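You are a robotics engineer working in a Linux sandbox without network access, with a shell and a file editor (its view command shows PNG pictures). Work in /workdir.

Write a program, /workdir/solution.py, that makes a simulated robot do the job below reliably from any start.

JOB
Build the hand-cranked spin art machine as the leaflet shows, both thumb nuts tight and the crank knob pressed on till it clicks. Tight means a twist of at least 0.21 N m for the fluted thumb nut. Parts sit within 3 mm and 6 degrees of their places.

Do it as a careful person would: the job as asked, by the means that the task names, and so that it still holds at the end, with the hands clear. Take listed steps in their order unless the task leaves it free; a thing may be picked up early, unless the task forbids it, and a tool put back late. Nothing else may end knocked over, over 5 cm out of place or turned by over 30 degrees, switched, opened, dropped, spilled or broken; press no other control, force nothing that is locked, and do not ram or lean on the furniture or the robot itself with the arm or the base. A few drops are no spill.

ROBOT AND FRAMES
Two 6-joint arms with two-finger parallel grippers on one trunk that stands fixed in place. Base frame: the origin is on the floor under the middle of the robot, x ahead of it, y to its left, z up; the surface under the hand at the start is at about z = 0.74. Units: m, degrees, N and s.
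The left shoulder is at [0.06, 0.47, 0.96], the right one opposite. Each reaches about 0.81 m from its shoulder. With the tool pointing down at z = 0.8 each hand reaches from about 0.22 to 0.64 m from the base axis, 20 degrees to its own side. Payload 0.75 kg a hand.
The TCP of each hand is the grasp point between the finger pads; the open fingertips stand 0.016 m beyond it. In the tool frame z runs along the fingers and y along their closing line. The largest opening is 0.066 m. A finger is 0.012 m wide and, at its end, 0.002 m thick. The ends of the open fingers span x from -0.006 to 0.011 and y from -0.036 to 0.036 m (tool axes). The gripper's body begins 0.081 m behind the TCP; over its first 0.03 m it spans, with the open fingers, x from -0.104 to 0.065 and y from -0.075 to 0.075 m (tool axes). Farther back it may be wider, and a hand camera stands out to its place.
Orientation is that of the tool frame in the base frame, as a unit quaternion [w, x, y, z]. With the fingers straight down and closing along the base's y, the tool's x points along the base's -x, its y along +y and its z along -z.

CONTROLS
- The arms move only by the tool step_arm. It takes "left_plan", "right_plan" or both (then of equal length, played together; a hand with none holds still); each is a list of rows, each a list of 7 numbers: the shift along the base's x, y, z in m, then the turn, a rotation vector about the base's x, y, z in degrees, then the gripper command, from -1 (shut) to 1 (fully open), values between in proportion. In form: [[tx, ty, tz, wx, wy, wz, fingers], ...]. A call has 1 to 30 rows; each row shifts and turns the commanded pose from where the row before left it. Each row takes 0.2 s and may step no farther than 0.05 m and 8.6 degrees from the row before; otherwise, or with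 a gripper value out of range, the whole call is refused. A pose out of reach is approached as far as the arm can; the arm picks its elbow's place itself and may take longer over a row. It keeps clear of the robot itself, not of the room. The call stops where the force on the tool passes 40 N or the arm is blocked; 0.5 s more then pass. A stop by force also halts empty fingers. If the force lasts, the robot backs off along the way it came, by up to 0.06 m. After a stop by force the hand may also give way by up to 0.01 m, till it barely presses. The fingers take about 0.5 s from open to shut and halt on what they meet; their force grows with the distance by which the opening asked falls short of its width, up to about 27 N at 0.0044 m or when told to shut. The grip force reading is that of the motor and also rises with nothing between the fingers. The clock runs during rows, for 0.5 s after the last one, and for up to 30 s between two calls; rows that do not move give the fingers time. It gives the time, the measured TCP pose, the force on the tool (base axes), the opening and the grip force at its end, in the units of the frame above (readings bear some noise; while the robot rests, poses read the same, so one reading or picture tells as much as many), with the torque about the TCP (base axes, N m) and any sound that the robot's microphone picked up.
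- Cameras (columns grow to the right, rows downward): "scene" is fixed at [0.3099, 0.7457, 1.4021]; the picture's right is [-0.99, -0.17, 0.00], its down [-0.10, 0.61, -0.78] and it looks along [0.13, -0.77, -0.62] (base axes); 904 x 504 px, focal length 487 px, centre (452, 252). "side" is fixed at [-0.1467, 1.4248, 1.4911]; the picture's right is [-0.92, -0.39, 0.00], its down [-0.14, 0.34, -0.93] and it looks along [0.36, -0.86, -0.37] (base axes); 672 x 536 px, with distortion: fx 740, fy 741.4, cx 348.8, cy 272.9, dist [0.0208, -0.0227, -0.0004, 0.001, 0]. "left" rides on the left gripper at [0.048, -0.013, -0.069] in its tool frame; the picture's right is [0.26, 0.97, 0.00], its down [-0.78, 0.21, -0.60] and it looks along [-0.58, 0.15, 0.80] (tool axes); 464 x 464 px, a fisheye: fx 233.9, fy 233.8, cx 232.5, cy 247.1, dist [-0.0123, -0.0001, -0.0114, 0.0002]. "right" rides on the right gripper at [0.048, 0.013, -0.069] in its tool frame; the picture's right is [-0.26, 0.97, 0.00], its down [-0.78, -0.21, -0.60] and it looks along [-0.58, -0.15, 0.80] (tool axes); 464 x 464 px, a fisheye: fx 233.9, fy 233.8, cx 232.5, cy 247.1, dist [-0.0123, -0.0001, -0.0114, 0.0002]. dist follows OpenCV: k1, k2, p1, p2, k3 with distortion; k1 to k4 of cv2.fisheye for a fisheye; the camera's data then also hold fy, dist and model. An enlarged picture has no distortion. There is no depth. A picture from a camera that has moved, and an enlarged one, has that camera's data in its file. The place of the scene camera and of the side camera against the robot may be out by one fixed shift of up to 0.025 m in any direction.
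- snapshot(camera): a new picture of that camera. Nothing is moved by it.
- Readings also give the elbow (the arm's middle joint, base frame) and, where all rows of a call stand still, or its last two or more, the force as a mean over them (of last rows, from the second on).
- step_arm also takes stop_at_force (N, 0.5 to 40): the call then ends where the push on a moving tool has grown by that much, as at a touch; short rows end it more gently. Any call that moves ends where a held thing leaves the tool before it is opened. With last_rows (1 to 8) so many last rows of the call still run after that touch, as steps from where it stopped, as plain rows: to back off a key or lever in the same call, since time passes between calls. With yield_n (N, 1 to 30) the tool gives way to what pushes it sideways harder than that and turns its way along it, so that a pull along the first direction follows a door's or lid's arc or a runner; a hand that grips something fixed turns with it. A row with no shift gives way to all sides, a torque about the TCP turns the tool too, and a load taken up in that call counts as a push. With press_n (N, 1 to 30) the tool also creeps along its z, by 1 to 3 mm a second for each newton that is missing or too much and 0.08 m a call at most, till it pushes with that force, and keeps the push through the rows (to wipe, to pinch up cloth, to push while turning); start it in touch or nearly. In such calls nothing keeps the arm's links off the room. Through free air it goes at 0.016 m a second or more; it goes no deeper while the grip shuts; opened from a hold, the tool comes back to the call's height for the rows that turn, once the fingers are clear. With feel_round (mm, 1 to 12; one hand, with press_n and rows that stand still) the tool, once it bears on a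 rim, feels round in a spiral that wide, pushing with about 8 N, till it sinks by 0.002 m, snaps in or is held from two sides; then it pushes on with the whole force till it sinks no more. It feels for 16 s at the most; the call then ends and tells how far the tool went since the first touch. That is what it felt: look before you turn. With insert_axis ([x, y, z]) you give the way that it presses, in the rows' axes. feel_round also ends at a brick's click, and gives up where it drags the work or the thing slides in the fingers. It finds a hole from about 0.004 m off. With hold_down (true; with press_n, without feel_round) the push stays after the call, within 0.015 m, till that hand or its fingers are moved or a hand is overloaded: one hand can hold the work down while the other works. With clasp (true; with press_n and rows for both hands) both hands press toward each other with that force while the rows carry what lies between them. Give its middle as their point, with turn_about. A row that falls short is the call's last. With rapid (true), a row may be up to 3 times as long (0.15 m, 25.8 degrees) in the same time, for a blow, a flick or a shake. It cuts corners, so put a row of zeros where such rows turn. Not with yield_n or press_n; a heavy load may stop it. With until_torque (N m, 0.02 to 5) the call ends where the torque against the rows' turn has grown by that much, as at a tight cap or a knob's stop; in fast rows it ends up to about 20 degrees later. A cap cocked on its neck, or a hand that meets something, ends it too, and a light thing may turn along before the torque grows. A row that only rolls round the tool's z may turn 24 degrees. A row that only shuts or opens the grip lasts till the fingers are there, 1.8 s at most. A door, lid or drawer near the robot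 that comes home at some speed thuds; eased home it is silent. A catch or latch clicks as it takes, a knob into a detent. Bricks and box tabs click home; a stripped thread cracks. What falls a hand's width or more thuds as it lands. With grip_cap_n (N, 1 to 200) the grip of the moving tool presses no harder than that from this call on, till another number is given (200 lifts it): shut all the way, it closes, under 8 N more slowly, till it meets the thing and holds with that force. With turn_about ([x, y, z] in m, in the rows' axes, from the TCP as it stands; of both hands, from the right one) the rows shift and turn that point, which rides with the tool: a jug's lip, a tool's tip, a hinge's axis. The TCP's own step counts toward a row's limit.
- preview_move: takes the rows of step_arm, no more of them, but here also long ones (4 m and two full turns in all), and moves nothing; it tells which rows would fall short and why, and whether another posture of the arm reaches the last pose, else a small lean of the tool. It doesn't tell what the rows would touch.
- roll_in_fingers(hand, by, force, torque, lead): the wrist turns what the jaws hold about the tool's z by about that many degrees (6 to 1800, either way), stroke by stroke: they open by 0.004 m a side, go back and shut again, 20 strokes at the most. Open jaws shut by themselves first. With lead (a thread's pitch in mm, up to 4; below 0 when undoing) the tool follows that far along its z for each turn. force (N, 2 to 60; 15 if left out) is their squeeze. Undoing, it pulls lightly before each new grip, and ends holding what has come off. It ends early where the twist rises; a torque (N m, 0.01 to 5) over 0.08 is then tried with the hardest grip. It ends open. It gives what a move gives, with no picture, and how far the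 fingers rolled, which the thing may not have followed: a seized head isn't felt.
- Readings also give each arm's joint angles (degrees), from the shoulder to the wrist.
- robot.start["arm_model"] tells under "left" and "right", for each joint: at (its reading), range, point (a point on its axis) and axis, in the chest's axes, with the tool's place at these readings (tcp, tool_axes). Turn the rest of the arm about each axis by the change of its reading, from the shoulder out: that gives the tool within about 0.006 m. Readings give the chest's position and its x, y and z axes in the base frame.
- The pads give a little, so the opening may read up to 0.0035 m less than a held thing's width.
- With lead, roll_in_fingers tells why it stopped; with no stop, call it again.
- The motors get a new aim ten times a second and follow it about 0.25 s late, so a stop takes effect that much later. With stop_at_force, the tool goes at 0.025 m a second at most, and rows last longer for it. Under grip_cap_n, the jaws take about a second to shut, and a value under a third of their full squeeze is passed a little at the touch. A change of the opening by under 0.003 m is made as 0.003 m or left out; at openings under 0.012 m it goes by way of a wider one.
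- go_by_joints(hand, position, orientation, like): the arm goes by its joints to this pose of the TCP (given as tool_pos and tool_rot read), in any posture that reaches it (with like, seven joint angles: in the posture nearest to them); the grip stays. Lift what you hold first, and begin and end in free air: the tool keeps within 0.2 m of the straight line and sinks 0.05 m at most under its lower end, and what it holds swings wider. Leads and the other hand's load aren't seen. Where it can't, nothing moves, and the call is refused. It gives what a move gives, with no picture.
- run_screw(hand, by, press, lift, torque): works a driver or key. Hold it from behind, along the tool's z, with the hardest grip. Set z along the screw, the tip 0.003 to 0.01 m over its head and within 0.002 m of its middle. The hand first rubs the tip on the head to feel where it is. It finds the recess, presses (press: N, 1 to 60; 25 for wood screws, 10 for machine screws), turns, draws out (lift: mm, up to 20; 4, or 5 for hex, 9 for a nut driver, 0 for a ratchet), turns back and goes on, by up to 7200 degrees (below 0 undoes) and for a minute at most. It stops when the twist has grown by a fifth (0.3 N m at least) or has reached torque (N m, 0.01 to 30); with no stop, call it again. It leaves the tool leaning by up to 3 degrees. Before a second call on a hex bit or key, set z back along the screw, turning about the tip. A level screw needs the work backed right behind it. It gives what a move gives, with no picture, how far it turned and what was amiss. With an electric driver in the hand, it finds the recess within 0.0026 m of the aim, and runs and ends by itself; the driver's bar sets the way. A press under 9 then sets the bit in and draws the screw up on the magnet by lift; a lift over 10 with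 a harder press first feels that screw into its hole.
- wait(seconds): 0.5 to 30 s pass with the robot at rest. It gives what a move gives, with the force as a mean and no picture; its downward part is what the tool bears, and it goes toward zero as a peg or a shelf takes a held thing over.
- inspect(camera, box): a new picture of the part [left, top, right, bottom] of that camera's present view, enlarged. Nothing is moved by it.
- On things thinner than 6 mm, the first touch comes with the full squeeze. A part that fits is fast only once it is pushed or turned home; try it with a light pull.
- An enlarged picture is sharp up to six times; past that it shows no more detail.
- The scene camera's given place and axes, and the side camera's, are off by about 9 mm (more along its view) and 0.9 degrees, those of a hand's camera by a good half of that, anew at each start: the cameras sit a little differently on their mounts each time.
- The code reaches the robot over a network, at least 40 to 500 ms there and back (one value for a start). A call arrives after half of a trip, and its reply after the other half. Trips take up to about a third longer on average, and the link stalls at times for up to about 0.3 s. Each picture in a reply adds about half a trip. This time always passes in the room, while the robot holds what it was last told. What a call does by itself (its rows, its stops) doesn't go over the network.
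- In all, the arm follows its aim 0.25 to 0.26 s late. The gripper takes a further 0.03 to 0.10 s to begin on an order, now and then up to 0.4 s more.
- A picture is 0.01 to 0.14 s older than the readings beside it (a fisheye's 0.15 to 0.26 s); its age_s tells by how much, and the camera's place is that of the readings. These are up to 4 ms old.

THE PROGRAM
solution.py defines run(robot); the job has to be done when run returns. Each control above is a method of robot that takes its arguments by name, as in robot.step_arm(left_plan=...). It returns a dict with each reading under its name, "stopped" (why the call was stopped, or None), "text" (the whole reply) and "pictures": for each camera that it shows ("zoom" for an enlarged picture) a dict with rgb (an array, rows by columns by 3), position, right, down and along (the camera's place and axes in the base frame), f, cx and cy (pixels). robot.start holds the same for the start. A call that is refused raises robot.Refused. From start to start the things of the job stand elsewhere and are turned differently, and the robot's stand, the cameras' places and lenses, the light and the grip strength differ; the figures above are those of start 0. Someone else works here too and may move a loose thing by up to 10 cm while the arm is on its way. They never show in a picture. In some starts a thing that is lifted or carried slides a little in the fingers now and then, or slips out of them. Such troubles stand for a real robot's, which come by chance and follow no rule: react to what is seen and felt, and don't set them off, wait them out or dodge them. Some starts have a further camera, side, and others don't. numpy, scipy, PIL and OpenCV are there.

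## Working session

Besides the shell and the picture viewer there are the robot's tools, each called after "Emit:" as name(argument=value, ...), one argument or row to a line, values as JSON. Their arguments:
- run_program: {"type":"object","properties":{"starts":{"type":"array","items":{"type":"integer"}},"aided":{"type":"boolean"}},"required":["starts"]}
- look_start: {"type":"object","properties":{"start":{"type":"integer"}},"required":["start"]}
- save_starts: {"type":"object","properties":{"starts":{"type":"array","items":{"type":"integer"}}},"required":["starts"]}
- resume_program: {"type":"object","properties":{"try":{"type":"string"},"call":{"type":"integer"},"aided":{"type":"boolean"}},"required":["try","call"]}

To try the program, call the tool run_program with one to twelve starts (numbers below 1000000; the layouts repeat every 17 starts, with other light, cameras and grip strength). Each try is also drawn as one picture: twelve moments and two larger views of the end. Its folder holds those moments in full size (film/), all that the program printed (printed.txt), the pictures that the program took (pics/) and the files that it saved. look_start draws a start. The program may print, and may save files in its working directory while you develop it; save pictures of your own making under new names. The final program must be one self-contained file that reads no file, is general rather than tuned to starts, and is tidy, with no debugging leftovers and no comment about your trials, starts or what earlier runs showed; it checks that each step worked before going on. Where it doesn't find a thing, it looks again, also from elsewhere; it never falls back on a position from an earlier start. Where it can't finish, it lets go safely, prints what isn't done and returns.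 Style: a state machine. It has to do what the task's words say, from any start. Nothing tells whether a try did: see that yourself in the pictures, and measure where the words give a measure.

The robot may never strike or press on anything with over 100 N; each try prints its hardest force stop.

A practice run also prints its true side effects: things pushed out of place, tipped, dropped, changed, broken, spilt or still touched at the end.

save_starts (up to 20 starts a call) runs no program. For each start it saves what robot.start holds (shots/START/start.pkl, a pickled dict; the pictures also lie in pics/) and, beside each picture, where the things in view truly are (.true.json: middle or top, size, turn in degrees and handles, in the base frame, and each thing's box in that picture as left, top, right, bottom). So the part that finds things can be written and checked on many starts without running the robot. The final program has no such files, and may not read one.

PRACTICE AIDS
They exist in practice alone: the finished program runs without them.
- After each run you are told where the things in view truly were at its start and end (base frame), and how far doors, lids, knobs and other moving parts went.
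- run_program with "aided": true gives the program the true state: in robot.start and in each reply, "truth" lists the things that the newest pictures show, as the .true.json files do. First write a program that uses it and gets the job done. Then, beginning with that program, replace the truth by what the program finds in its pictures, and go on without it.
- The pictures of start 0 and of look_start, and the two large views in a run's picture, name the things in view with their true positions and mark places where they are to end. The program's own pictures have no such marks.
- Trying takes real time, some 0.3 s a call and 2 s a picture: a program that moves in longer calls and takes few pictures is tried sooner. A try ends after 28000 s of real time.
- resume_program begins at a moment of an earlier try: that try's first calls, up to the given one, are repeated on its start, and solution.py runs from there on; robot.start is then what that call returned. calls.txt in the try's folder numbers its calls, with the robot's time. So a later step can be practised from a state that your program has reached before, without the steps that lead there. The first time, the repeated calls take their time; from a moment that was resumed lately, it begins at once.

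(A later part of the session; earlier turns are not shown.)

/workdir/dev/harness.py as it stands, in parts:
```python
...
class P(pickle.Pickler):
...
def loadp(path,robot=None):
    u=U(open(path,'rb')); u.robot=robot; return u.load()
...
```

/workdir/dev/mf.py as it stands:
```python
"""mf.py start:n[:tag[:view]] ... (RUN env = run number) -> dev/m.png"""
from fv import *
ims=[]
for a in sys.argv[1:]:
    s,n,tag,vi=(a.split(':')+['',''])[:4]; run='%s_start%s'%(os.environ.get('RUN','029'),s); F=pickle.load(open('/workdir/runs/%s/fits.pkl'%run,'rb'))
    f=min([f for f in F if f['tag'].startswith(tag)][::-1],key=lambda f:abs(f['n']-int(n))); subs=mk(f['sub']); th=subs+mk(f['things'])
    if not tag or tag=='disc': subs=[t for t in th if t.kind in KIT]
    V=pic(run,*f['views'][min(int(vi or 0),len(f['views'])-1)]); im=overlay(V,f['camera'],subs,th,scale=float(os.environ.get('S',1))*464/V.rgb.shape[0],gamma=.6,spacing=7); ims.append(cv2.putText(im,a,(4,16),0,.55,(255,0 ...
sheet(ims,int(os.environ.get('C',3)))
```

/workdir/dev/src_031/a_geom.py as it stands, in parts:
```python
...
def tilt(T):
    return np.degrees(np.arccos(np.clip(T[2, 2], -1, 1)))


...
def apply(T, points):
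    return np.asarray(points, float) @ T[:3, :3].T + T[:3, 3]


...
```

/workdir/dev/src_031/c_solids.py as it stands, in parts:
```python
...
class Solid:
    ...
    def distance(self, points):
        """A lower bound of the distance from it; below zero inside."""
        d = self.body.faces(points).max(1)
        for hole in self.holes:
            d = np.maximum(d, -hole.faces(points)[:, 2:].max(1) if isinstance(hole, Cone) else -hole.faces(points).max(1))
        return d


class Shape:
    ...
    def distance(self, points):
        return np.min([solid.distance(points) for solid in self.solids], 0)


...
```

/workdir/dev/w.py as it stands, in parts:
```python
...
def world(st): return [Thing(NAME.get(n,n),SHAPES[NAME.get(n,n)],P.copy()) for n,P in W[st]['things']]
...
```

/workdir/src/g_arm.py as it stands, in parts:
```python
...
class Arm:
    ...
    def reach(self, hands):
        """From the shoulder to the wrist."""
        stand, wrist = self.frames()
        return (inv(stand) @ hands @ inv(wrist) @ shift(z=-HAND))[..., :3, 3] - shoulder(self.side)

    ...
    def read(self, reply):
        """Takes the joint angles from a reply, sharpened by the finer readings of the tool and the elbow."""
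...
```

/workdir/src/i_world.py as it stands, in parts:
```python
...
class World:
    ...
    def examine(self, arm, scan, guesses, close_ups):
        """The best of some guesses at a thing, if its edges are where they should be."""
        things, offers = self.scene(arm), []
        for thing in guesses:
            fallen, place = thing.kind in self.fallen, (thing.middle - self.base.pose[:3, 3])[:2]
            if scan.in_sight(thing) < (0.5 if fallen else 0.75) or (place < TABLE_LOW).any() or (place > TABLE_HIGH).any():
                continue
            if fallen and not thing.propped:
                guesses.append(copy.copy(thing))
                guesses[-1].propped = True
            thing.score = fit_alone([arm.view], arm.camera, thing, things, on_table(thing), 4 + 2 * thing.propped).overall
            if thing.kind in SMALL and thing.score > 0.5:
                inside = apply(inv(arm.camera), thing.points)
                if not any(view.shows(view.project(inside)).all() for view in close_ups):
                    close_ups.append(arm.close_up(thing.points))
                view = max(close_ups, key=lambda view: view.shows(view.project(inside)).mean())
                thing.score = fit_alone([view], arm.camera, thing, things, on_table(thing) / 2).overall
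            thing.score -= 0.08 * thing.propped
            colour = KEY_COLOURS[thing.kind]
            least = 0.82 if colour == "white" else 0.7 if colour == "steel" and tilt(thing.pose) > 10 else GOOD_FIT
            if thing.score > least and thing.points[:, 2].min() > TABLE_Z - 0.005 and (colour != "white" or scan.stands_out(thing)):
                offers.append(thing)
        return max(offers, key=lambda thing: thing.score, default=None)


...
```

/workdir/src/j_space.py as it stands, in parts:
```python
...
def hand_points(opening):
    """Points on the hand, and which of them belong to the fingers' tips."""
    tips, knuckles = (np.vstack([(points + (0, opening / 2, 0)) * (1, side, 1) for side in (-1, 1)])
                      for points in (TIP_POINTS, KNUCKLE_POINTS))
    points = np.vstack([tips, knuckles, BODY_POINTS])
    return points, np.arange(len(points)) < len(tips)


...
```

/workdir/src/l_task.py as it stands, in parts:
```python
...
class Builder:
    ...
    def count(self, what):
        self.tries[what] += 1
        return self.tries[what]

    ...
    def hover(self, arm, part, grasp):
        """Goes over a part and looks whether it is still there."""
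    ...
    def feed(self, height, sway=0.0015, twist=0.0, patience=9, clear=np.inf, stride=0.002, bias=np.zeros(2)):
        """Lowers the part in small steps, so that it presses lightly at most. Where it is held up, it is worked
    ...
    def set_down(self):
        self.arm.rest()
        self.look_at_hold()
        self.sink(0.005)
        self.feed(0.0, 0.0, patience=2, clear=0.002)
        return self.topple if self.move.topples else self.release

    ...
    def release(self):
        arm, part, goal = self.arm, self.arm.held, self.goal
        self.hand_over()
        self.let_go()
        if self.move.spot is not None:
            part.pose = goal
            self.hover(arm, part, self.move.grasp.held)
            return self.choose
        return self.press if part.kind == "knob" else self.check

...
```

View /workdir/dev/m.png

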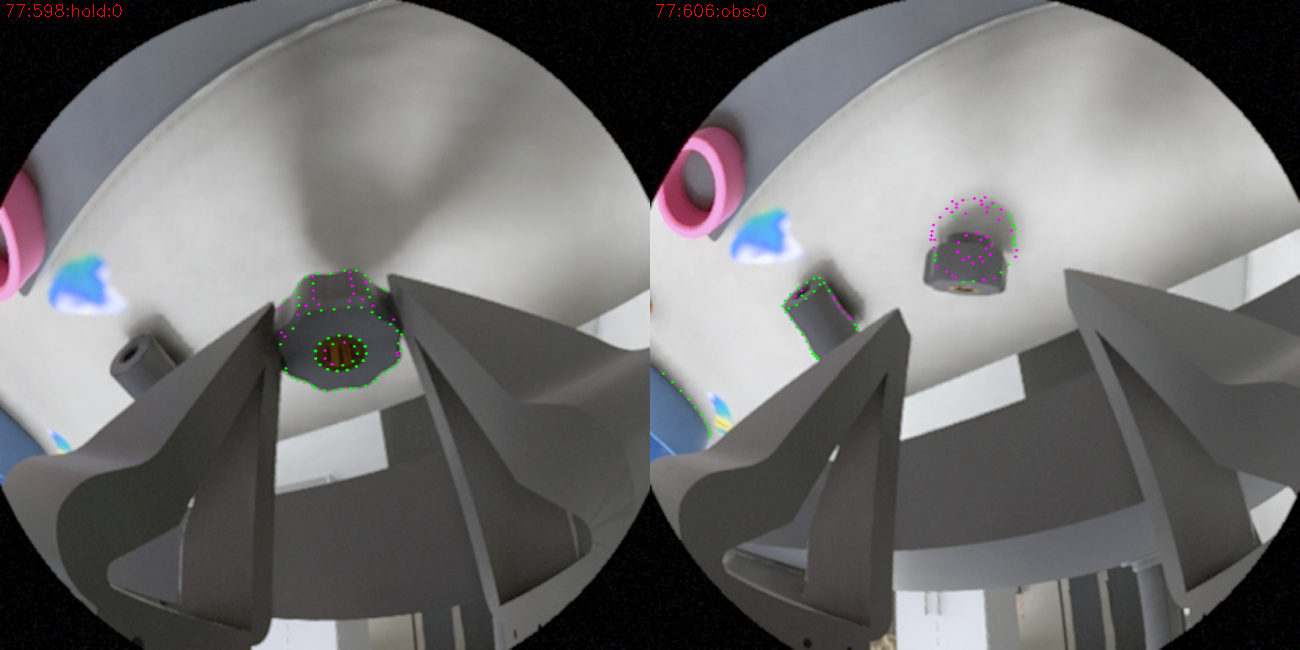

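```bash
cd /workdir/dev && cat > q11.py <<'E'
from fv import *
import harness
B,name=harness.loadp('/workdir/runs/031_start77/ck/601.pkl')
arm=B.arm; P,tips=hand_points(arm.opening); W=apply(arm.hand,P)
d=DECK.distance(W); k=np.argmin(d); print(name,'deck gap',d[k]*1e3,W[k],P[k]*1e3,'q',arm.q,'reach',np.linalg.norm(arm.reach(arm.hand)),arm.lead,arm.way)
print(arm.hand)
E
python3 q11.py; grep -A3 "^59[5-9] \|^60[01] " ../runs/031_start77/texts.txt | cut -c1-200 | head; cd ..; grep -h "feed to 0.0 False" runs/03[01]_*/log.txt | sed 's/  */ /g' | cut -c1-140
```

```text
release deck gap 42.92413700569353 [0.17 0.02 0.88] [-103.   24.  -93.] q [  64.39   49.63   68.42   11.21   64.76 -107.5 ] reach 0.5323688604836698 [[-0.13 -0.78 -0.52  0.05  0.08 -0.28]
 [ 0.1   0.84  0.26  0.29  0.45  0.16]] [ 0.12  1.   -0.12  1.    1.   -1.  ]
[[ 0.95 -0.26 -0.14  0.26]
 [-0.26 -0.96  0.04  0.02]
 [-0.15 -0.   -0.99  0.77]
 [ 0.    0.    0.    1.  ]]
595 step_arm {} right joints allow a turn about the tool's z of: [280.0, -60.0] []
596 wait {'seconds': 0.5}  []
599 step_arm {} right joints allow a turn about the tool's z of: [280.0, -60.0] []
600 step_arm {} right joints allow a turn about the tool's z of: [280.0, -60.0] []
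601 step_arm {} right joints allow a turn about the tool's z of: [280.0, -60.0] []
602 step_arm {} right joints allow a turn about the tool's z of: [280.0, -60.0] []
603 step_arm {} right joints allow a turn about the tool's z of: [280.0, -60.0] []
604 step_arm {} right joints allow a turn about the tool's z of: [280.0, -70.0] []
1145 1783s feed to 0.0 False (-0.4 0.6|1.2)(0.4 -1.0|1.4)(0.6 -0.5|1.2) [-0.3 0.1 0.2] F [ 1. -2.3 3.2]
1210 1888s feed to 0.0 False (-0.8 -0.6|2.8)(-1.3 -0.9|1.2)(-1.2 -0.8|1.2)(-1.0 -0.8|1.2) [-0.5 0.2 0.5] F [ 0.9 1.7 13.7]
825 1531s feed to 0.0 False (1.4 -0.1|3.1)(1.0 -0.5|2.2)(1.6 -0.6|1.8)(1.8 -0.8|1.9) [0.1 0.7 0.2] F [-7.9 -0.5 13.3]
1206 1651s feed to 0.0 False (0.2 -0.5|2.9)(0.2 -0.0|2.0)(0.1 0.3|1.3)(0.2 0.2|1.3) [-0. 0.3 0.3] F [-3.9 6.1 10. ]
785 982s feed to 0.0 False (0.8 1.0|2.2)(0.2 -1.0|1.1)(0.3 -0.8|1.7)(0.9 0.9|1.7) [ 0.5 0.3 -0.1] F [4.3 7.2 0.5]
796 1053s feed to 0.0 False (0.8 0.6|4.8)(0.8 0.8|4.8)(-0.1 1.1|4.2) [ 0.1 -0. -0.1] F [-3.2 -6.6 3.8]
742 1122s feed to 0.0 False (-0.1 -0.5|4.2)(0.9 -0.5|2.6)(0.6 -0.3|1.6)(0.5 -0.2|1.1)(0.5 -0.2|1.1) [ 0.2 -0.1 0.1] F [-6.3 1.7 4.6]
772 1168s feed to 0.0 False (0.2 2.5|8.6)(-0.4 -1.2|7.7) [-0.5 -0.1 0.2] F [ -5.7 -14.6 0.3]
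837 1267s feed to 0.0 False (0.0 0.6|1.0)(-0.3 -1.4|1.1) [-0.6 0. -0.3] F [ 1.4 2.3 -0.5]
1100 1675s feed to 0.0 False (0.9 0.2|1.2)(-0.2 -0.7|1.3) [-0. 0.1 0.3] F [ 5.4 -15.2 0.8]
1242 2337s feed to 0.0 False (0.5 -0.1|3.8)(0.6 -0.2|3.8)(0.8 -1.0|3.8) [-0.2 0.1 0.1] F [1. 1. 2.3]
1312 2476s feed to 0.0 False (1.1 -1.0|6.9)(0.4 -0.3|5.8)(-0.5 0.7|3.3)(0.7 -0.6|1.8)(0.4 -0.6|1.3)(0.5 -0.6|1.1) [ 0. 0.1 -0. ] F [ 2. -2.4
399 523s feed to 0.0 False (1.6 -0.9|5.4)(-3.0 1.3|1.5)(-2.0 0.2|1.5)(-0.7 -0.4|1.1) [ 0.3 -0. -0.1] F [-5.1 8.7 5.7]
825 1228s feed to 0.0 False (-0.4 0.5|1.6)(1.0 -0.1|1.4)(1.0 -0.1|1.4) [ 0.1 -0.4 0. ] F [-3.6 -7.9 6.4]
1138 2079s feed to 0.0 False (0.8 0.6|6.3)(-0.0 -0.8|4.0)(-0.4 -0.4|2.8)(1.2 2.0|1.9)(0.7 1.4|1.7)(0.6 1.0|1.7) [0.3 0.6 0.1] F [0.3 0.6 1.2
1294 2116s feed to 0.0 False (-0.2 0.3|6.6)(0.3 -0.1|5.0)(0.5 -0.3|5.0)(-0.7 -0.2|1.5)(0.1 -0.5|1.3)(0.3 -0.5|1.4) [ 0.1 0.4 -0. ] F [-6.2 6
601 883s feed to 0.0 False (1.5 1.0|7.6)(-0.2 0.3|7.5) [ 0.1 0.1 -0.1] F [-0.7 -2. 3. ]
792 1242s feed to 0.0 False (-1.8 0.6|1.8)(1.4 -0.8|1.5)(1.1 -0.6|1.5) [ 0.1 -0.3 -0.2] F [-4.5 1.9 4.3]
802 1067s feed to 0.0 False (0.4 -0.1|6.1)(-0.3 -0.9|5.4)(-0.4 1.1|1.8)(0.2 0.3|1.5)(0.2 0.2|1.5) [-0.1 -0.1 0.1] F [-2. 7.7 6.4]
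915 1217s feed to 0.0 False (-0.0 -1.3|4.9)(-0.3 -1.2|3.3)(0.0 0.5|2.0)(0.1 0.5|1.4)(0.1 0.5|1.3) [-0.3 0.1 -0.3] F [-1.8 -5.9 2.4]
1433 2001s feed to 0.0 False (-1.2 -0.8|1.6)(-0.8 -0.6|1.5)(-0.7 -0.4|1.7) [-0. 0.1 -0.2] F [-4.3 -3.3 14.8]
```

```bash
cd /workdir && python3 - <<'E'
def sub(path,a,b):
    s=open(path).read(); assert s.count(a)==1,(path,a,s.count(a)); open(path,'w').write(s.replace(a,b))
sub('src/l_task.py','''        self.feed(0.0, 0.0, patience=2, clear=0.002)
''','''        for height, patience in ((0.0015, 6), (0.0, 2)):
            self.feed(height, 0.0, patience=patience, clear=0.002)
''')
sub('src/l_task.py','''            self.hover(arm, part, self.move.grasp.held)
            return self.choose
''','''            if not self.hover(arm, part, self.move.grasp.held):
                self.world.fallen.add(part.kind)
            return self.choose
''')
E
W=220 python3 dev/lg.py 031_start69 484 612 "DROP|found|SEARCH|SETB|CHECK|alone bridge [4-9]" | head -24;  W=220 python3 dev/lg.py 031_start61 1240 1400 "DROP|found|SEARCH|SETB|CHECK|plan|PUSH|alone knob [4-9]"| head -40; sed -n 1,211p src/h_find.py
```

```text
486 DROP bridge 7 [423.1 27.8 853. ]
486 SETBACK injected
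488 CHECK 8 bridge
491 alone bridge 47 [1.8 0 11.3 0 -0.7 2.2]
500 alone bridge 9 [0.2 -0.1 0.5 -0.3 0.2 -10.4]
500 alone bridge 9 [0. 0 -0.1 0.3 -0.1 -10.6]
500 alone bridge 8 [0. -0.1 -0.1 0.4 -0.1 -6.6]
500 SETBACK the bridge is not in its seat
502 SEARCH 8 bridge
505 found [] missing ['bridge', 'canvas'] truth [([455, 22, 791], -90.0, 2)]
508 found [] missing ['bridge', 'canvas'] truth [([455, 22, 791], -90.0, 2)]
511 found [] missing ['bridge', 'canvas'] truth [([455, 22, 791], -90.0, 2)]
514 found [] missing ['bridge', 'canvas'] truth [([455, 22, 791], -90.0, 2)]
518 found [] missing ['bridge', 'canvas'] truth [([455, 22, 791], -90.0, 2)]
522 found [] missing ['bridge', 'canvas'] truth [([455, 22, 791], -90.0, 2)]
526 found [] missing ['bridge', 'canvas'] truth [([455, 22, 791], -90.0, 2)]
530 found [] missing ['bridge', 'canvas'] truth [([455, 22, 791], -90.0, 2)]
533 found [] missing ['bridge', 'canvas'] truth [([455, 22, 791], -90.0, 2)]
537 found [] missing ['bridge', 'canvas'] truth [([455, 22, 791], -90.0, 2)]
537 SEARCH 8 bridge
541 found [] missing ['bridge', 'canvas'] truth [([455, 22, 791], -90.0, 2)]
544 found [] missing ['bridge', 'canvas'] truth [([455, 22, 791], -90.0, 2)]
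547 found [] missing ['bridge', 'canvas'] truth [([455, 22, 791], -90.0, 2)]
551 found [] missing ['bridge', 'canvas'] truth [([455, 22, 791], -90.0, 2)]
1246 DROP knob 5 [388.4 -181.5 874.8]
1246 SETBACK injected
1248 CHECK 18 knob
1256 alone knob 4 [0.3 -0.1 0.3 -0.1 -0.1 0 ]
1260 SETBACK the knob is not in its seat
1262 SEARCH 18 knob
1266 found [] missing ['knob'] truth []
1270 found [] missing ['knob'] truth []
1274 found [] missing ['knob'] truth []
1277 found [] missing ['knob'] truth []
1281 found [] missing ['knob'] truth []
1285 found [] missing ['knob'] truth []
1288 found [] missing ['knob'] truth []
1292 found [] missing ['knob'] truth []
1296 found [] missing ['knob'] truth []
1299 found [] missing ['knob'] truth []
1299 SEARCH 18 knob
1304 found [] missing ['knob'] truth []
1308 found [] missing ['knob'] truth []
1312 found [] missing ['knob'] truth []
1315 found [] missing ['knob'] truth []
1319 found [] missing ['knob'] truth []
1323 found [] missing ['knob'] truth []
1327 found [] missing ['knob'] truth []
1332 found [] missing ['knob'] truth []
1335 found [] missing ['knob'] truth []
1338 found [] missing ['knob'] truth []
1338 SEARCH 18 knob
1343 found [] missing ['knob'] truth []
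1347 found [] missing ['knob'] truth []
1352 found [('knob', 85, (325, -189, 765), 12, 'P')] missing [] truth []
1358 found [] missing ['knob'] truth []
1358 PUSH knob ('right', array([-0., -98., 0.]), 'lean 12', np.True_)
1358 SEARCH 18 knob
1363 found [] missing ['knob'] truth []
1366 found [] missing ['knob'] truth []
1370 found [] missing ['knob'] truth []
1375 found [] missing ['knob'] truth []
1378 found [] missing ['knob'] truth []
1382 found [] missing ['knob'] truth []
from g_arm import *


# ---------------------------------------------------------------- finding parts in a picture

KEY_COLOURS = {"bush": "brass", "pillar": "steel", "crank gear": "orange", "double gear": "green",
               "spindle gear": "yellow", "bridge": "white", "nut": "black", "teal bottle": "teal",
               "pink bottle": "pink", "bowl": "blue", "cradle": "purple", "canvas": "white", "ring": "red",
               "crank arm": "orange", "knob": "black"}
OBLONG = ("bridge", "cradle", "canvas", "crank arm")
REVERSIBLE = ("bush", "pillar", "canvas")
PILLAR_MOUTH = Shape([Solid("black", Cone(40, 41, 6.3))])


def resting_poses(kind):
    """The ways in which a part can lie on a level surface, upright first."""
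    points = SHAPES[kind].outline(UP, 0.002)[:, :3]
    centre = points.mean(0) * [1, 0, 1]
    turns = [rot([np.radians(angle), 0, 0]) for angle in range(360)]
    heights = np.array([-((points - centre) @ R[2]).min() for R in turns])
    lowest = heights <= ndimage.minimum_filter1d(heights, 25, mode="wrap")
    last = 90 if kind in REVERSIBLE else 270 if kind == "crank arm" else 180
    return [pose(turns[k], -turns[k] @ centre + heights[k] * UP) for k in range(last + 1) if lowest[k] or k == 0]


def propped_poses(kind):
    """Some of the ways in which a part can lean on something."""
    shape, last = SHAPES[kind], 90 if kind in REVERSIBLE else 180
    axes = [(1, 0, 0), (0, 1, 0), (-1, 0, 0), (0, -1, 0)][:4 if kind == "crank arm" else 2 if kind in OBLONG else 1]
    turns = [rot(np.radians(angle) * np.array(axis)) for axis in axes for angle in (22, 45, 68, 90, 112, 135, 158) if angle <= last]
    return [pose(R, -R @ shape.centre * (1, 1, 0) - (shape.points @ R[2]).min() * UP) for R in turns]


RESTS = {kind: resting_poses(kind) for kind in KEY_COLOURS}
PROPPED = {kind: propped_poses(kind) for kind in KEY_COLOURS}


class Scan:
    """The patches of colour in a view that the known things do not explain."""

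    def __init__(self, view, camera, things):
        self.view, self.camera, self.things = view, camera, things
        self.eye, size = camera[:3, 3], tuple(int(n) for n in view.size)
        grid = np.stack(np.meshgrid(*(np.arange(0.5, n, 2) for n in size)), -1)
        rays = self.rays(grid.reshape(-1, 2))
        depth, colour, _, owner = cast(things, self.eye, rays)
        furniture = np.array([thing.kind not in KEY_COLOURS and thing.kind != "base" for thing in things] + [False])
        blind = furniture[owner] | (depth > 0.6) | ~view.shows(grid.reshape(-1, 2), 4)
        self.depth, self.colour, blind = (cv2.resize(np.float32(x).reshape(grid.shape[:2]), size, interpolation=cv2.INTER_NEAREST)
                                          for x in (depth, colour, blind))
        self.usable = ~grown(blind > 0, 3)
        self.hue, self.sat, self.value = hue_sat_value(cv2.GaussianBlur(view.rgb, (0, 0), 0.6))

    def rays(self, pixels):
        return self.view.rays(pixels) @ self.camera[:3, :3].T

    def ground(self, pixel, height):
        ray = self.rays(np.array([pixel]))[0]
        return self.eye + ray * (height - self.eye[2]) / min(ray[2], -0.05)

    def shown(self, *colours):
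        return np.isin(self.colour, [COLOURS.index(colour) for colour in colours])

    def backdrop(self, window, grounds=("table", "slate")):
        """The brightness of the ground round each pixel."""
        level = np.zeros_like(self.value)
        for ground in grounds:
            known = self.shown(ground) & self.usable & (self.sat < 0.3)
            nearest = ndimage.distance_transform_edt(~known[::2, ::2], return_distances=False, return_indices=True)
            filled = np.uint8(np.clip(self.value[::2, ::2][tuple(nearest)], 0, 255))
            smooth = cv2.resize(cv2.medianBlur(filled, window), self.value.shape[::-1])
            level = np.where(self.shown("slate") | (ground == "table"), smooth, level)
        return level

    def mask(self, colour, fallen):
        if colour in HUES:
            mask, alike = likeness(colour, self.hue, self.sat) > 0.5, [colour, "orange" if colour == "brass" else colour]
        elif colour == "white":
            mask, alike = (self.value > 1.09 * self.backdrop(61)) & (self.sat < 0.2), ["white", "steel"]
        else:
            mask = (self.value < {"black": 0.55, "steel": 0.85}[colour] * self.backdrop(31)) & (self.sat < 0.35)
            alike = ["black", "steel", "paper"] if fallen else [c for c in COLOURS if c not in ("table", "slate")]
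        return mask & self.usable & ~grown(self.shown(*alike), 2)

    def blobs(self, colour, fallen=False):
        """The pixels of each patch of a colour."""
        mask = self.mask(colour, fallen)
        if colour == "steel":
            mask = cv2.morphologyEx(np.uint8(mask), cv2.MORPH_OPEN, disc(3)) > 0
        labels, _ = ndimage.label(grown(mask, 1))
        labels *= mask
        brightness = self.value / (self.backdrop(31, ("table",)) + 1)
        for k, box in enumerate(ndimage.find_objects(labels)):
            pixels = np.argwhere(labels[box] == k + 1)[:, ::-1] + [box[1].start, box[0].start]
            dull = np.median(brightness[pixels[:, 1], pixels[:, 0]]) < 0.92
            if len(pixels) >= 12 and (dull or colour != "brass"):
                yield pixels

    def floors(self, blob, fallen, tall):
        """The heights of the surfaces on which a thing may lie that makes a patch so high over its foot."""
        pixels = blob[::len(blob) // 200 + 1]
        behind = np.maximum(self.eye[2] + self.rays(pixels)[:, 2] * self.depth[pixels[:, 1], pixels[:, 0]], TABLE_Z)
        if not fallen:
            return [np.median(behind) if np.median(behind) < TABLE_Z + 0.02 else TABLE_Z]
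        rays, eye = self.rays(pixels), self.eye - tall * UP
        behind = np.maximum(np.r_[behind, eye[2] + rays[:, 2] * cast(self.things, eye, rays)[0]], TABLE_Z)
        level = np.rint((behind - TABLE_Z) / 0.008)
        wide = [k for k, count in collections.Counter(level).most_common(3) if count > 0.12 * len(level)]
        return [np.median(behind[level == k]) for k in {*wide, level.min()}]

    def guesses(self, blob, shape, colour, floor, rests, yaws):
        """Poses in which the shape covers the blob, each with its overlap."""
        centre = blob.mean(0)
        across = 2 * shape.radius * self.view.f[0] / np.linalg.norm(self.ground(centre, floor + shape.high[2]) - self.eye)
        slim = min(0.8 * (shape.high - shape.low)[0] / shape.radius, 1)
        if not 0.35 * slim * across < np.ptp(blob, axis=0).max() + 2 < 1.6 * across:
            return []
        stride = max(int(np.sqrt(np.prod(np.ptp(blob, axis=0) + 0.6 * across)) / 40), 1)
        low, high = np.maximum(blob.min(0) - int(0.3 * across), 0), np.minimum(blob.max(0) + int(0.3 * across), self.view.size)
        pixels = np.mgrid[low[0]:high[0]:stride, low[1]:high[1]:stride].reshape(2, -1).T
        pixels = pixels[self.usable[pixels[:, 1], pixels[:, 0]]]
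        own = np.zeros(self.usable.shape, bool)
        own[blob[:, 1], blob[:, 0]] = True
        own, depth, rays = own[pixels[:, 1], pixels[:, 0]], self.depth[pixels[:, 1], pixels[:, 0]], self.rays(pixels)
        found = []
        for rest in rests if own.sum() > 8 else ():
            for angle in np.arange(0, 360, 360 / yaws(rest)):
                thing = Thing(None, pose(rot_z(angle), (0, 0, floor)) @ rest, shape)
                height = thing.middle[2]
                thing.pose[:3, 3] += self.ground(centre, height) - thing.middle
                for _ in range(3):
                    far, colours, _, _ = cast([thing], self.eye, rays)
                    covers = (colours == COLOURS.index(colour)) & (far < depth + 0.002)
                    overlap = (covers & own).sum() / (covers | own).sum()
                    if not covers.any():
                        break
                    step = self.ground(pixels[own].mean(0), height) - self.ground(pixels[covers].mean(0), height)
                    thing.pose[:3, 3] += step
                    if overlap < 0.2 or np.linalg.norm(step) < 0.06 * shape.radius:
                        break
                found.append((overlap, thing.pose))
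        return found

    def candidates(self, kind, fallen):
        """For each patch that may be such a part: some things that explain it, in distinct poses."""
        rests = RESTS[kind] if fallen else RESTS[kind][1:2] if kind == "knob" else RESTS[kind][:1]
        searches = [(SHAPES[kind], KEY_COLOURS[kind], rests, PROPPED[kind] * fallen)]
        if kind == "pillar":
            searches = [(PILLAR_MOUTH, "black", rests[:1], []), (SHAPES[kind], "steel", rests[1:], PROPPED[kind] * fallen)]

        def yaws(rest):
            return 1 if abs(rest[2, 2]) > 0.99 and kind not in OBLONG else 48 if kind == "bridge" else 16
        for shape, colour, *groups in searches:
            for blob in self.blobs(colour, fallen) if groups[0] else ():
                things, floors = [], self.floors(blob, fallen, apply(groups[0][0], shape.centre)[2])
                for propped, rests in enumerate(groups):
                    guesses = [guess for floor in floors for guess in self.guesses(blob, shape, colour, floor, rests, yaws)]
                    for at in distinct(guesses, 3 + fallen):
                        things.append(Thing(kind, at))
                        things[-1].propped = bool(propped)
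                if things:
                    yield things

    def in_sight(self, thing):
        """The share of a thing that neither the picture's rim nor a known thing hides."""
        points = thing.points
        pixels = self.view.project(apply(inv(self.camera), points))
        column, row = np.clip(np.rint(pixels), 0, self.view.size - 1).astype(int).T
        before = np.linalg.norm(points - self.eye, axis=1) < self.depth[row, column] + 0.005
        return np.mean(self.view.shows(pixels) & before)

    def stands_out(self, thing):
        """Whether a white thing is brighter than the table nearly all round."""
        rim = thing.points[thing.points[:, 2] > thing.middle[2] - 0.003]
        pixels = self.view.project(apply(inv(self.camera), rim))
        inside = np.zeros(self.usable.shape, np.uint8)
        cv2.fillConvexPoly(inside, cv2.convexHull(np.int32(np.rint(pixels))), 1)
        round_it = grown(inside, 7) & ~grown(inside, 3)
        level = np.median(self.value[inside > 0])
        return np.mean((self.value[round_it] < 0.95 * level) & (self.usable | self.shown("paper"))[round_it]) > 0.8

    def bases(self):
        """Poses of the base that pairs of teal and pink rings suggest."""
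        height = TABLE_Z + HOLDER_TOP / 1e3 - 0.004
        teals, pinks = ([self.ground(blob.mean(0), height) for blob in self.blobs(colour) if len(blob) > 60]
                        for colour in ("teal", "pink"))
        for teal in teals:
            for pink in pinks:
                if abs(np.linalg.norm(teal - pink) * 1e3 - 2 * HOLDER_Y) < 20:
                    across = unit(teal - pink)
                    R = np.array([np.cross(across, UP), across, UP]).T
                    yield pose(R, (*(teal + pink)[:2] / 2, TABLE_Z)) @ shift(x=STUD_X / 1e3)


def distinct(guesses, count):
    """The poses of the best guesses, none much like another."""
    chosen, least = [], max([0.35, *(0.75 * overlap for overlap, _ in guesses)])
    for overlap, at in sorted(guesses, key=lambda guess: -guess[0]):
        if overlap > least and all(np.linalg.norm(difference(at, other) * (0, 0, 60, 1, 1, 1)) > 0.7 for other in chosen):
            chosen.append(at)
        if len(chosen) == count:
            break
    return chosen


def disc(radius):
    return np.uint8(np.hypot(*np.mgrid[-radius:radius + 1, -radius:radius + 1]) <= radius + 0.1)


def grown(mask, pixels):
    return cv2.dilate(np.uint8(mask), disc(pixels)) > 0
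```

```bash
cd /workdir/dev && RUN=031 S=1 C=3 python3 mf.py 69:505:disc 69:508:disc 69:514:disc 61:1266:disc 61:1270:disc 61:1352:disc; cat rd.py
```

```text
"""rd.py kind fallen start:n ... : offline candidates of a kind in logged 'disc' views -> m.png (RUN env)"""
from fv import *
import harness,types
harness.log=lambda *a:None; harness.snap=lambda *a:None
kind,fallen=sys.argv[1],bool(int(sys.argv[2])); ims=[]
for a in sys.argv[3:]:
    s,n=a.split(':'); run='%s_start%s'%(os.environ.get('RUN','029'),s); F=pickle.load(open('/workdir/runs/%s/fits.pkl'%run,'rb'))
    f=min([f for f in F if f['tag']=='disc'][::-1],key=lambda f:abs(f['n']-int(n))); th=mk(f['things']); V=pic(run,*f['views'][0]); t0=time.time()
    if os.environ.get('NO'): th=[t for t in th if t.kind!=kind]
    scan=Scan(V,f['camera'],th); out=[]; best=[]
    for gs in scan.candidates(kind,fallen):
        for g in gs:
            g.sight=scan.in_sight(g); g.score=e_vision.fit_alone([V],f['camera'],g,th,on_table(g),4+2*g.propped).overall
        g=max(gs,key=lambda g:g.score); best.append(g); out.append('%.0f%% %s t%.0f%s s%.1f'%(g.score*100,np.round(mm(g.middle)).astype(int),tilt(g.pose),'P'*g.propped,g.sight))
    print(a,'%.1fs'%(time.time()-t0),' | '.join(o for o,g in zip(out,best) if g.score>.4),len(out))
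    best=[g for g in best if g.score>.5]; im=overlay(V,f['camera'],best,th+best,scale=1,gamma=.6,spacing=5)
    for colour,c in((KEY_COLOURS[kind],(255,0,0)),)+((('black',(0,0,255)),) if kind=='pillar' else ()):
        m=scan.mask(colour,fallen); im[m&~cv2.erode(np.uint8(m),np.ones((3,3))).astype(bool)]=c
    ims.append(cv2.putText(im,a,(4,16),0,.55,(255,0,0),1))
sheet(ims,3)
```

View /workdir/dev/m.png

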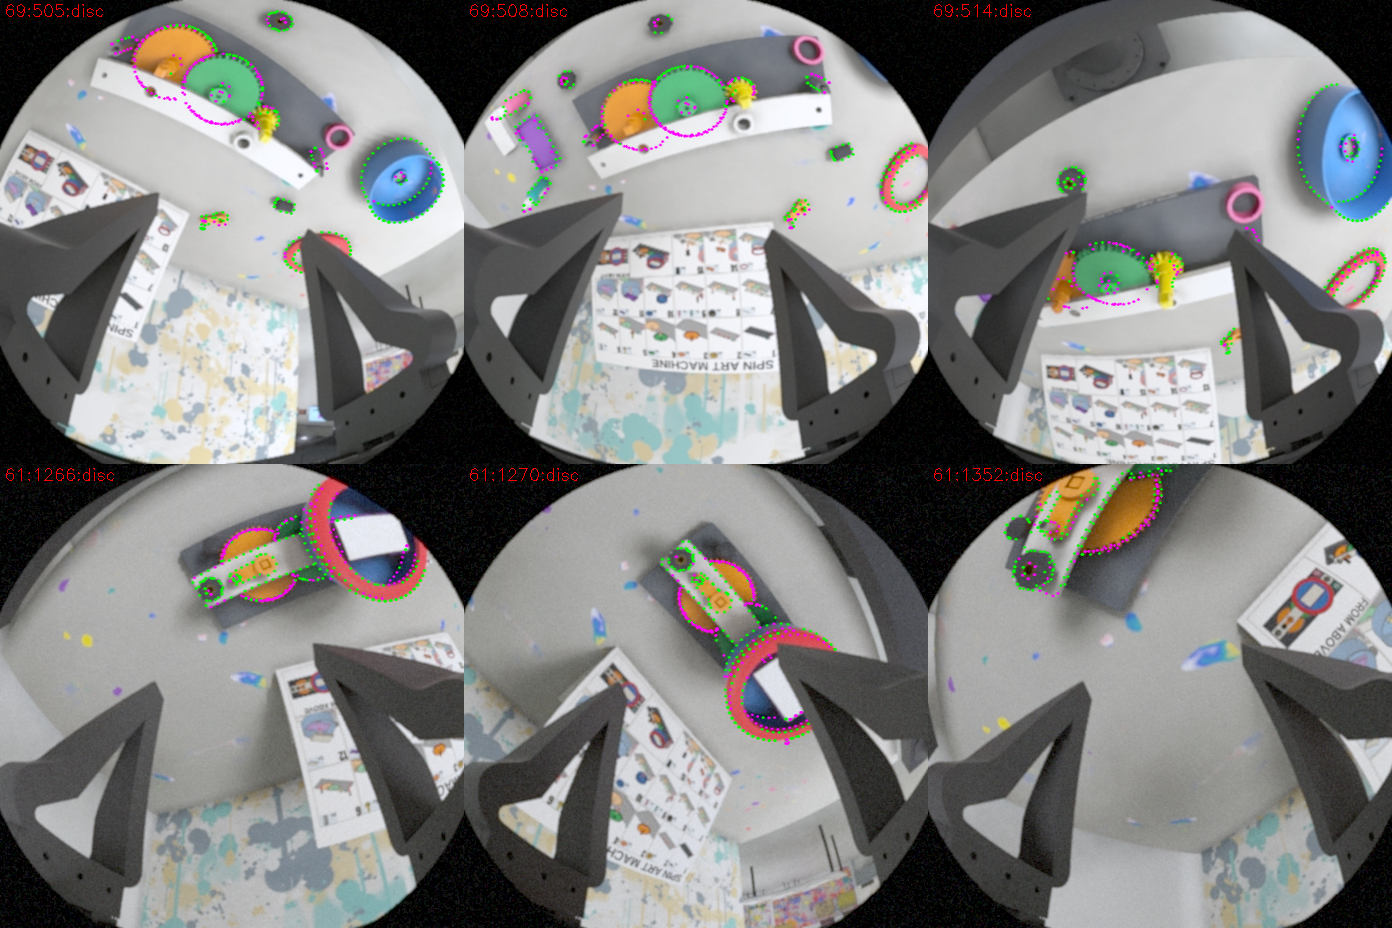

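```bash
cd /workdir/dev && RUN=031 python3 rd.py bridge 1 69:505 69:508 69:511 69:518 69:522 69:526; cp m.png m1.png; RUN=031 python3 rd.py knob 1 61:1266 61:1270 61:1274 61:1277 61:1304 61:1343; python3 - <<'E'
import cv2,numpy as np
a,b=cv2.imread('/workdir/dev/m1.png'),cv2.imread('/workdir/dev/m.png'); cv2.imwrite('/workdir/dev/m.png',np.vstack([a[:464],b[:464]]))
E
cd ..; W=200 python3 dev/lg.py 031_start61 1347 1360
```

```text
69:505 4.5s 76% [463  21 792] t0 s1.0 1
69:508 6.4s 47% [482 -36 750] t0 s0.6 1
69:511 3.1s 82% [500 -54 750] t0 s0.4 | 58% [203 211 772] t14P s0.4 2
69:518 0.1s  0
69:522 0.1s  0
69:526 6.4s 54% [ 195 -339  751] t112P s0.5 | 55% [ 378 -240  901] t115P s0.4 4
61:1266 3.1s 71% [ 345 -207  773] t158P s1.0 3
61:1270 4.7s 61% [ 350 -207  777] t27P s1.0 3
61:1274 0.6s  0
61:1277 3.0s 55% [168 -29 762] t22P s0.4 2
61:1304 4.4s 69% [ 338 -193  777] t40P s1.0 3
61:1343 4.6s 49% [383 -81 794] t87 s0.2 | 71% [ 336 -193  774] t53P s1.0 3
1347 found [] missing ['knob'] truth []
1350 obs r d [2.7 -2.4 0.5 0.3 0.2 -0.2] base:67
1352 obs r d [-0.2 -0.3 -0.1 0 0 0 ] knob:85
1352 found [('knob', 85, (325, -189, 765), 12, 'P')] missing [] truth []
1352 CHOOSE 18 knob
1355 obs r d [-2. -0.2 -0.4 0.1 0 -0.1] base:85
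1355 obs r d [0. 0 0. 0 0. 0.] ~knob:44
1355 doubted knob [323.9 -192.6]
1358 found [] missing ['knob'] truth []
1358 PUSH knob ('right', array([-0., -98., 0.]), 'lean 12', np.True_)
1358 CHOOSE 18 knob
1358 SEARCH 18 knob
```

View /workdir/dev/m.png

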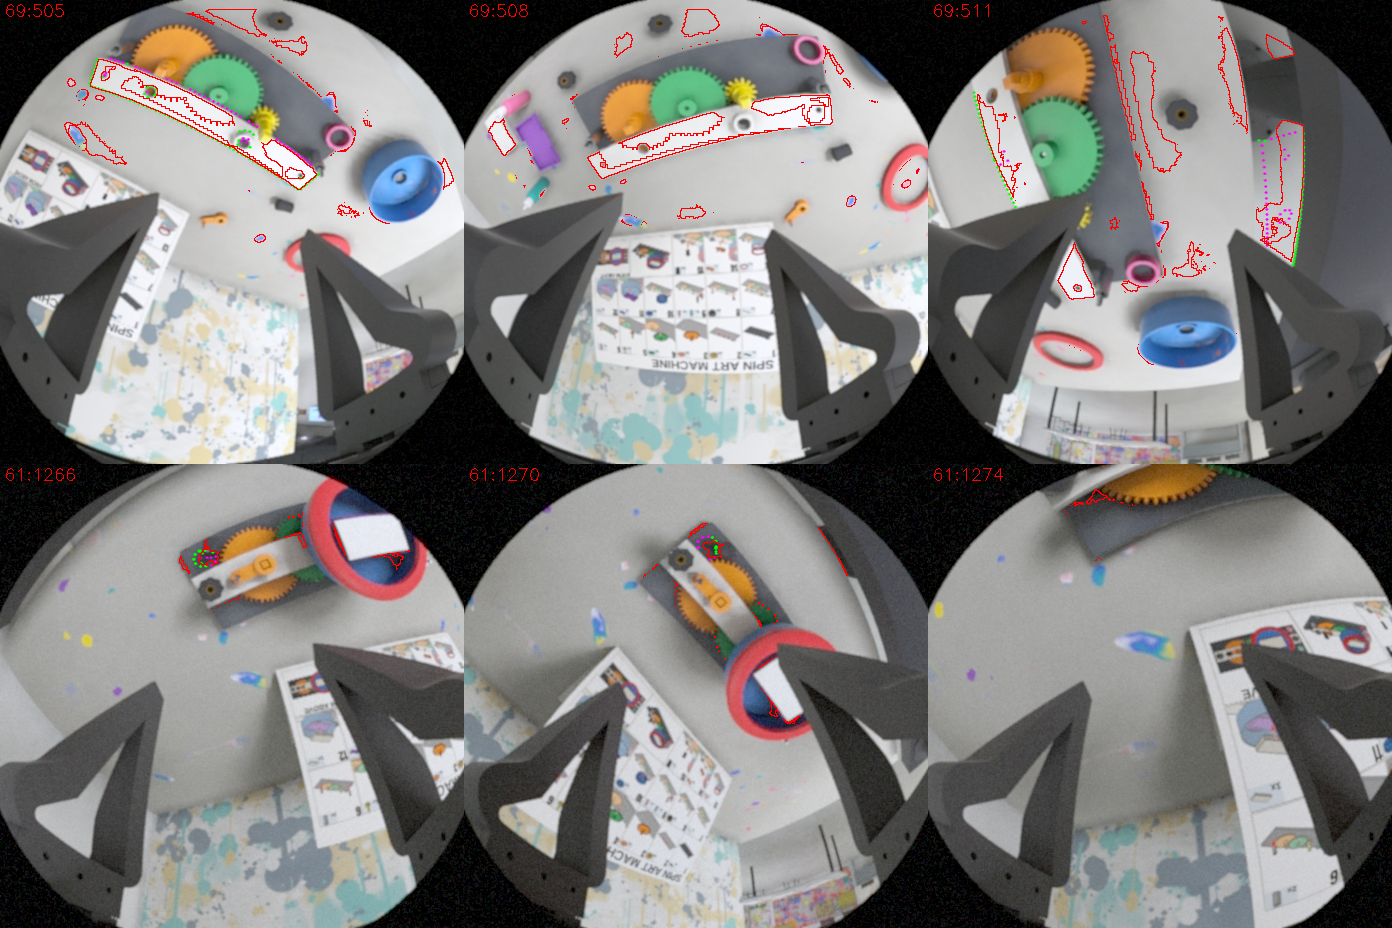

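```bash
cd /workdir/dev && ls ../runs/031_start61/pics | awk -F_ '$1>=1262 && $1<=1358' | grep -v json | tr '\n' ' '; python3 - <<'E'
import cv2,glob,numpy as np
ims=[]
for n in (1266,1270,1304,1351,1352,1355,1356,1357):
    f=[x for x in glob.glob('/workdir/runs/031_start61/pics/%d_*.png'%n)]
    if f:
        im=cv2.imread(f[0]); im=np.uint8(255*(im/255.)**.55); ims.append(cv2.putText(cv2.resize(im,(348,348)),str(n),(4,16),0,.55,(0,0,255),1))
while len(ims)%4: ims.append(ims[0]*0)
cv2.imwrite('m.png',np.vstack([np.hstack(ims[k:k+4]) for k in range(0,len(ims),4)]))
E
```

```text
1262_left.png 1263_zoom.png 1266_left.png 1267_zoom.png 1274_left.png 1275_zoom.png 1279_left.png 1280_zoom.png 1293_left.png 1294_zoom.png 1298_right.png 1299_zoom.png 1302_right.png 1303_zoom.png 1309_right.png 1310_zoom.png 1316_right.png 1317_zoom.png 1321_right.png 1322_zoom.png 1325_right.png 1326_zoom.png 1331_right.png 1332_zoom.png 1335_right.png 1336_zoom.png 1339_right.png 1340_zoom.png 1343_right.png 1346_right.png 1347_zoom.png 1352_left.png 1355_left.png 
```

View /workdir/dev/m.png

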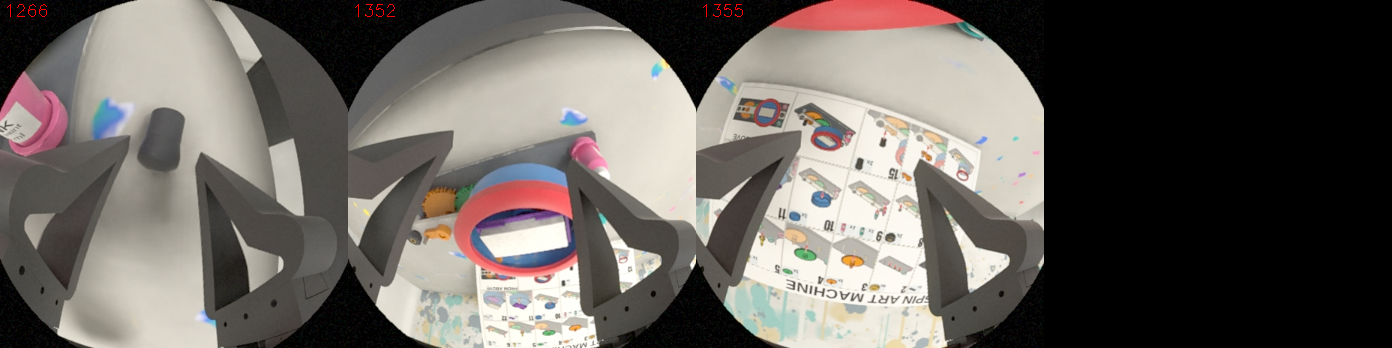

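```bash
cd /workdir/dev && sed -i 's/gamma=.6/gamma=float(os.environ.get("G",.6))/' mf.py && G=0.45 RUN=031 S=1 C=3 python3 mf.py 61:1352:obs:0 61:1352:obs:1 61:1355:obs:0
```

```text
(no output)
```

View /workdir/dev/m.png

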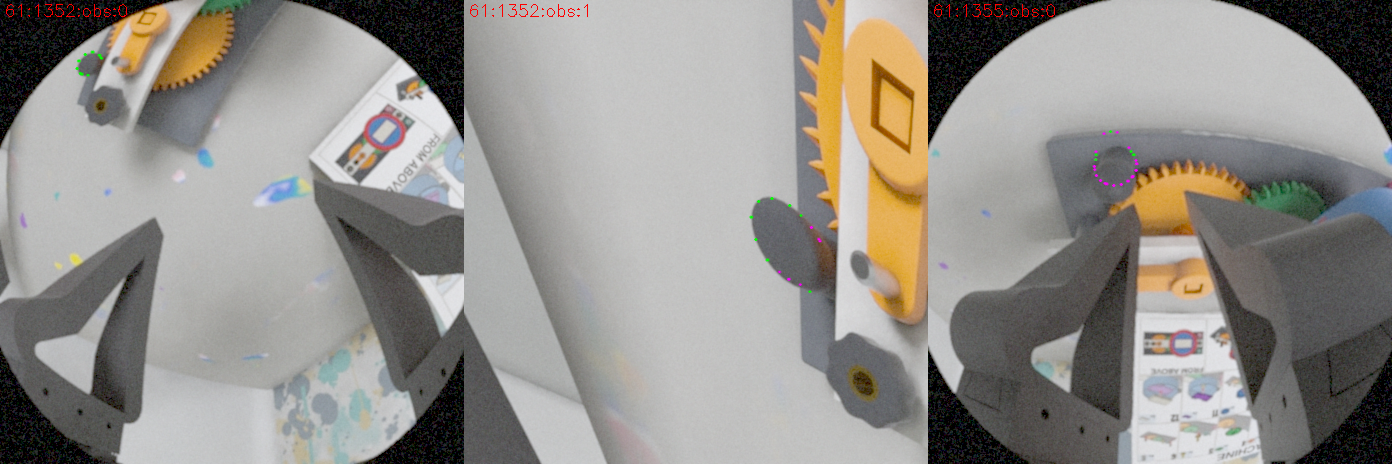

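```bash
cd /workdir && python3 - <<'E'
def sub(path,a,b):
    s=open(path).read(); assert s.count(a)==1,(path,a,s.count(a)); open(path,'w').write(s.replace(a,b))
sub('src/i_world.py','''            least = 0.82 if colour == "white" else 0.7 if colour == "steel" and tilt(thing.pose) > 10 else GOOD_FIT
''','''            faint = colour == "white" or colour == "steel" and tilt(thing.pose) > 10
            least = GOOD_FIT if not faint else 0.7 if colour == "steel" or fallen and thing.kind == "bridge" else 0.82
''')
E
echo '{"setbacks":9,"searches":4}' > dev/ctl.json; sh dev/usedev.sh; cat solution.py; cp -r src dev/src_032; cd dev; timeout 500 python3 sim.py 0 2 | cut -c1-300; df -h /workdir | tail -1; du -sh ../runs
```

```text
import sys; sys.path[:0]=['/workdir/dev']
from harness import run
0 23s [374.  49.] 
1 22s [384. -49.] crank arm:viaL28/28(8.1)R4/4(2.4) | knob:viaL15/15(9.2)L47/40(5.4)
/dev/vda        252G  6.5G   75G   9% /
5.0G	../runs
```

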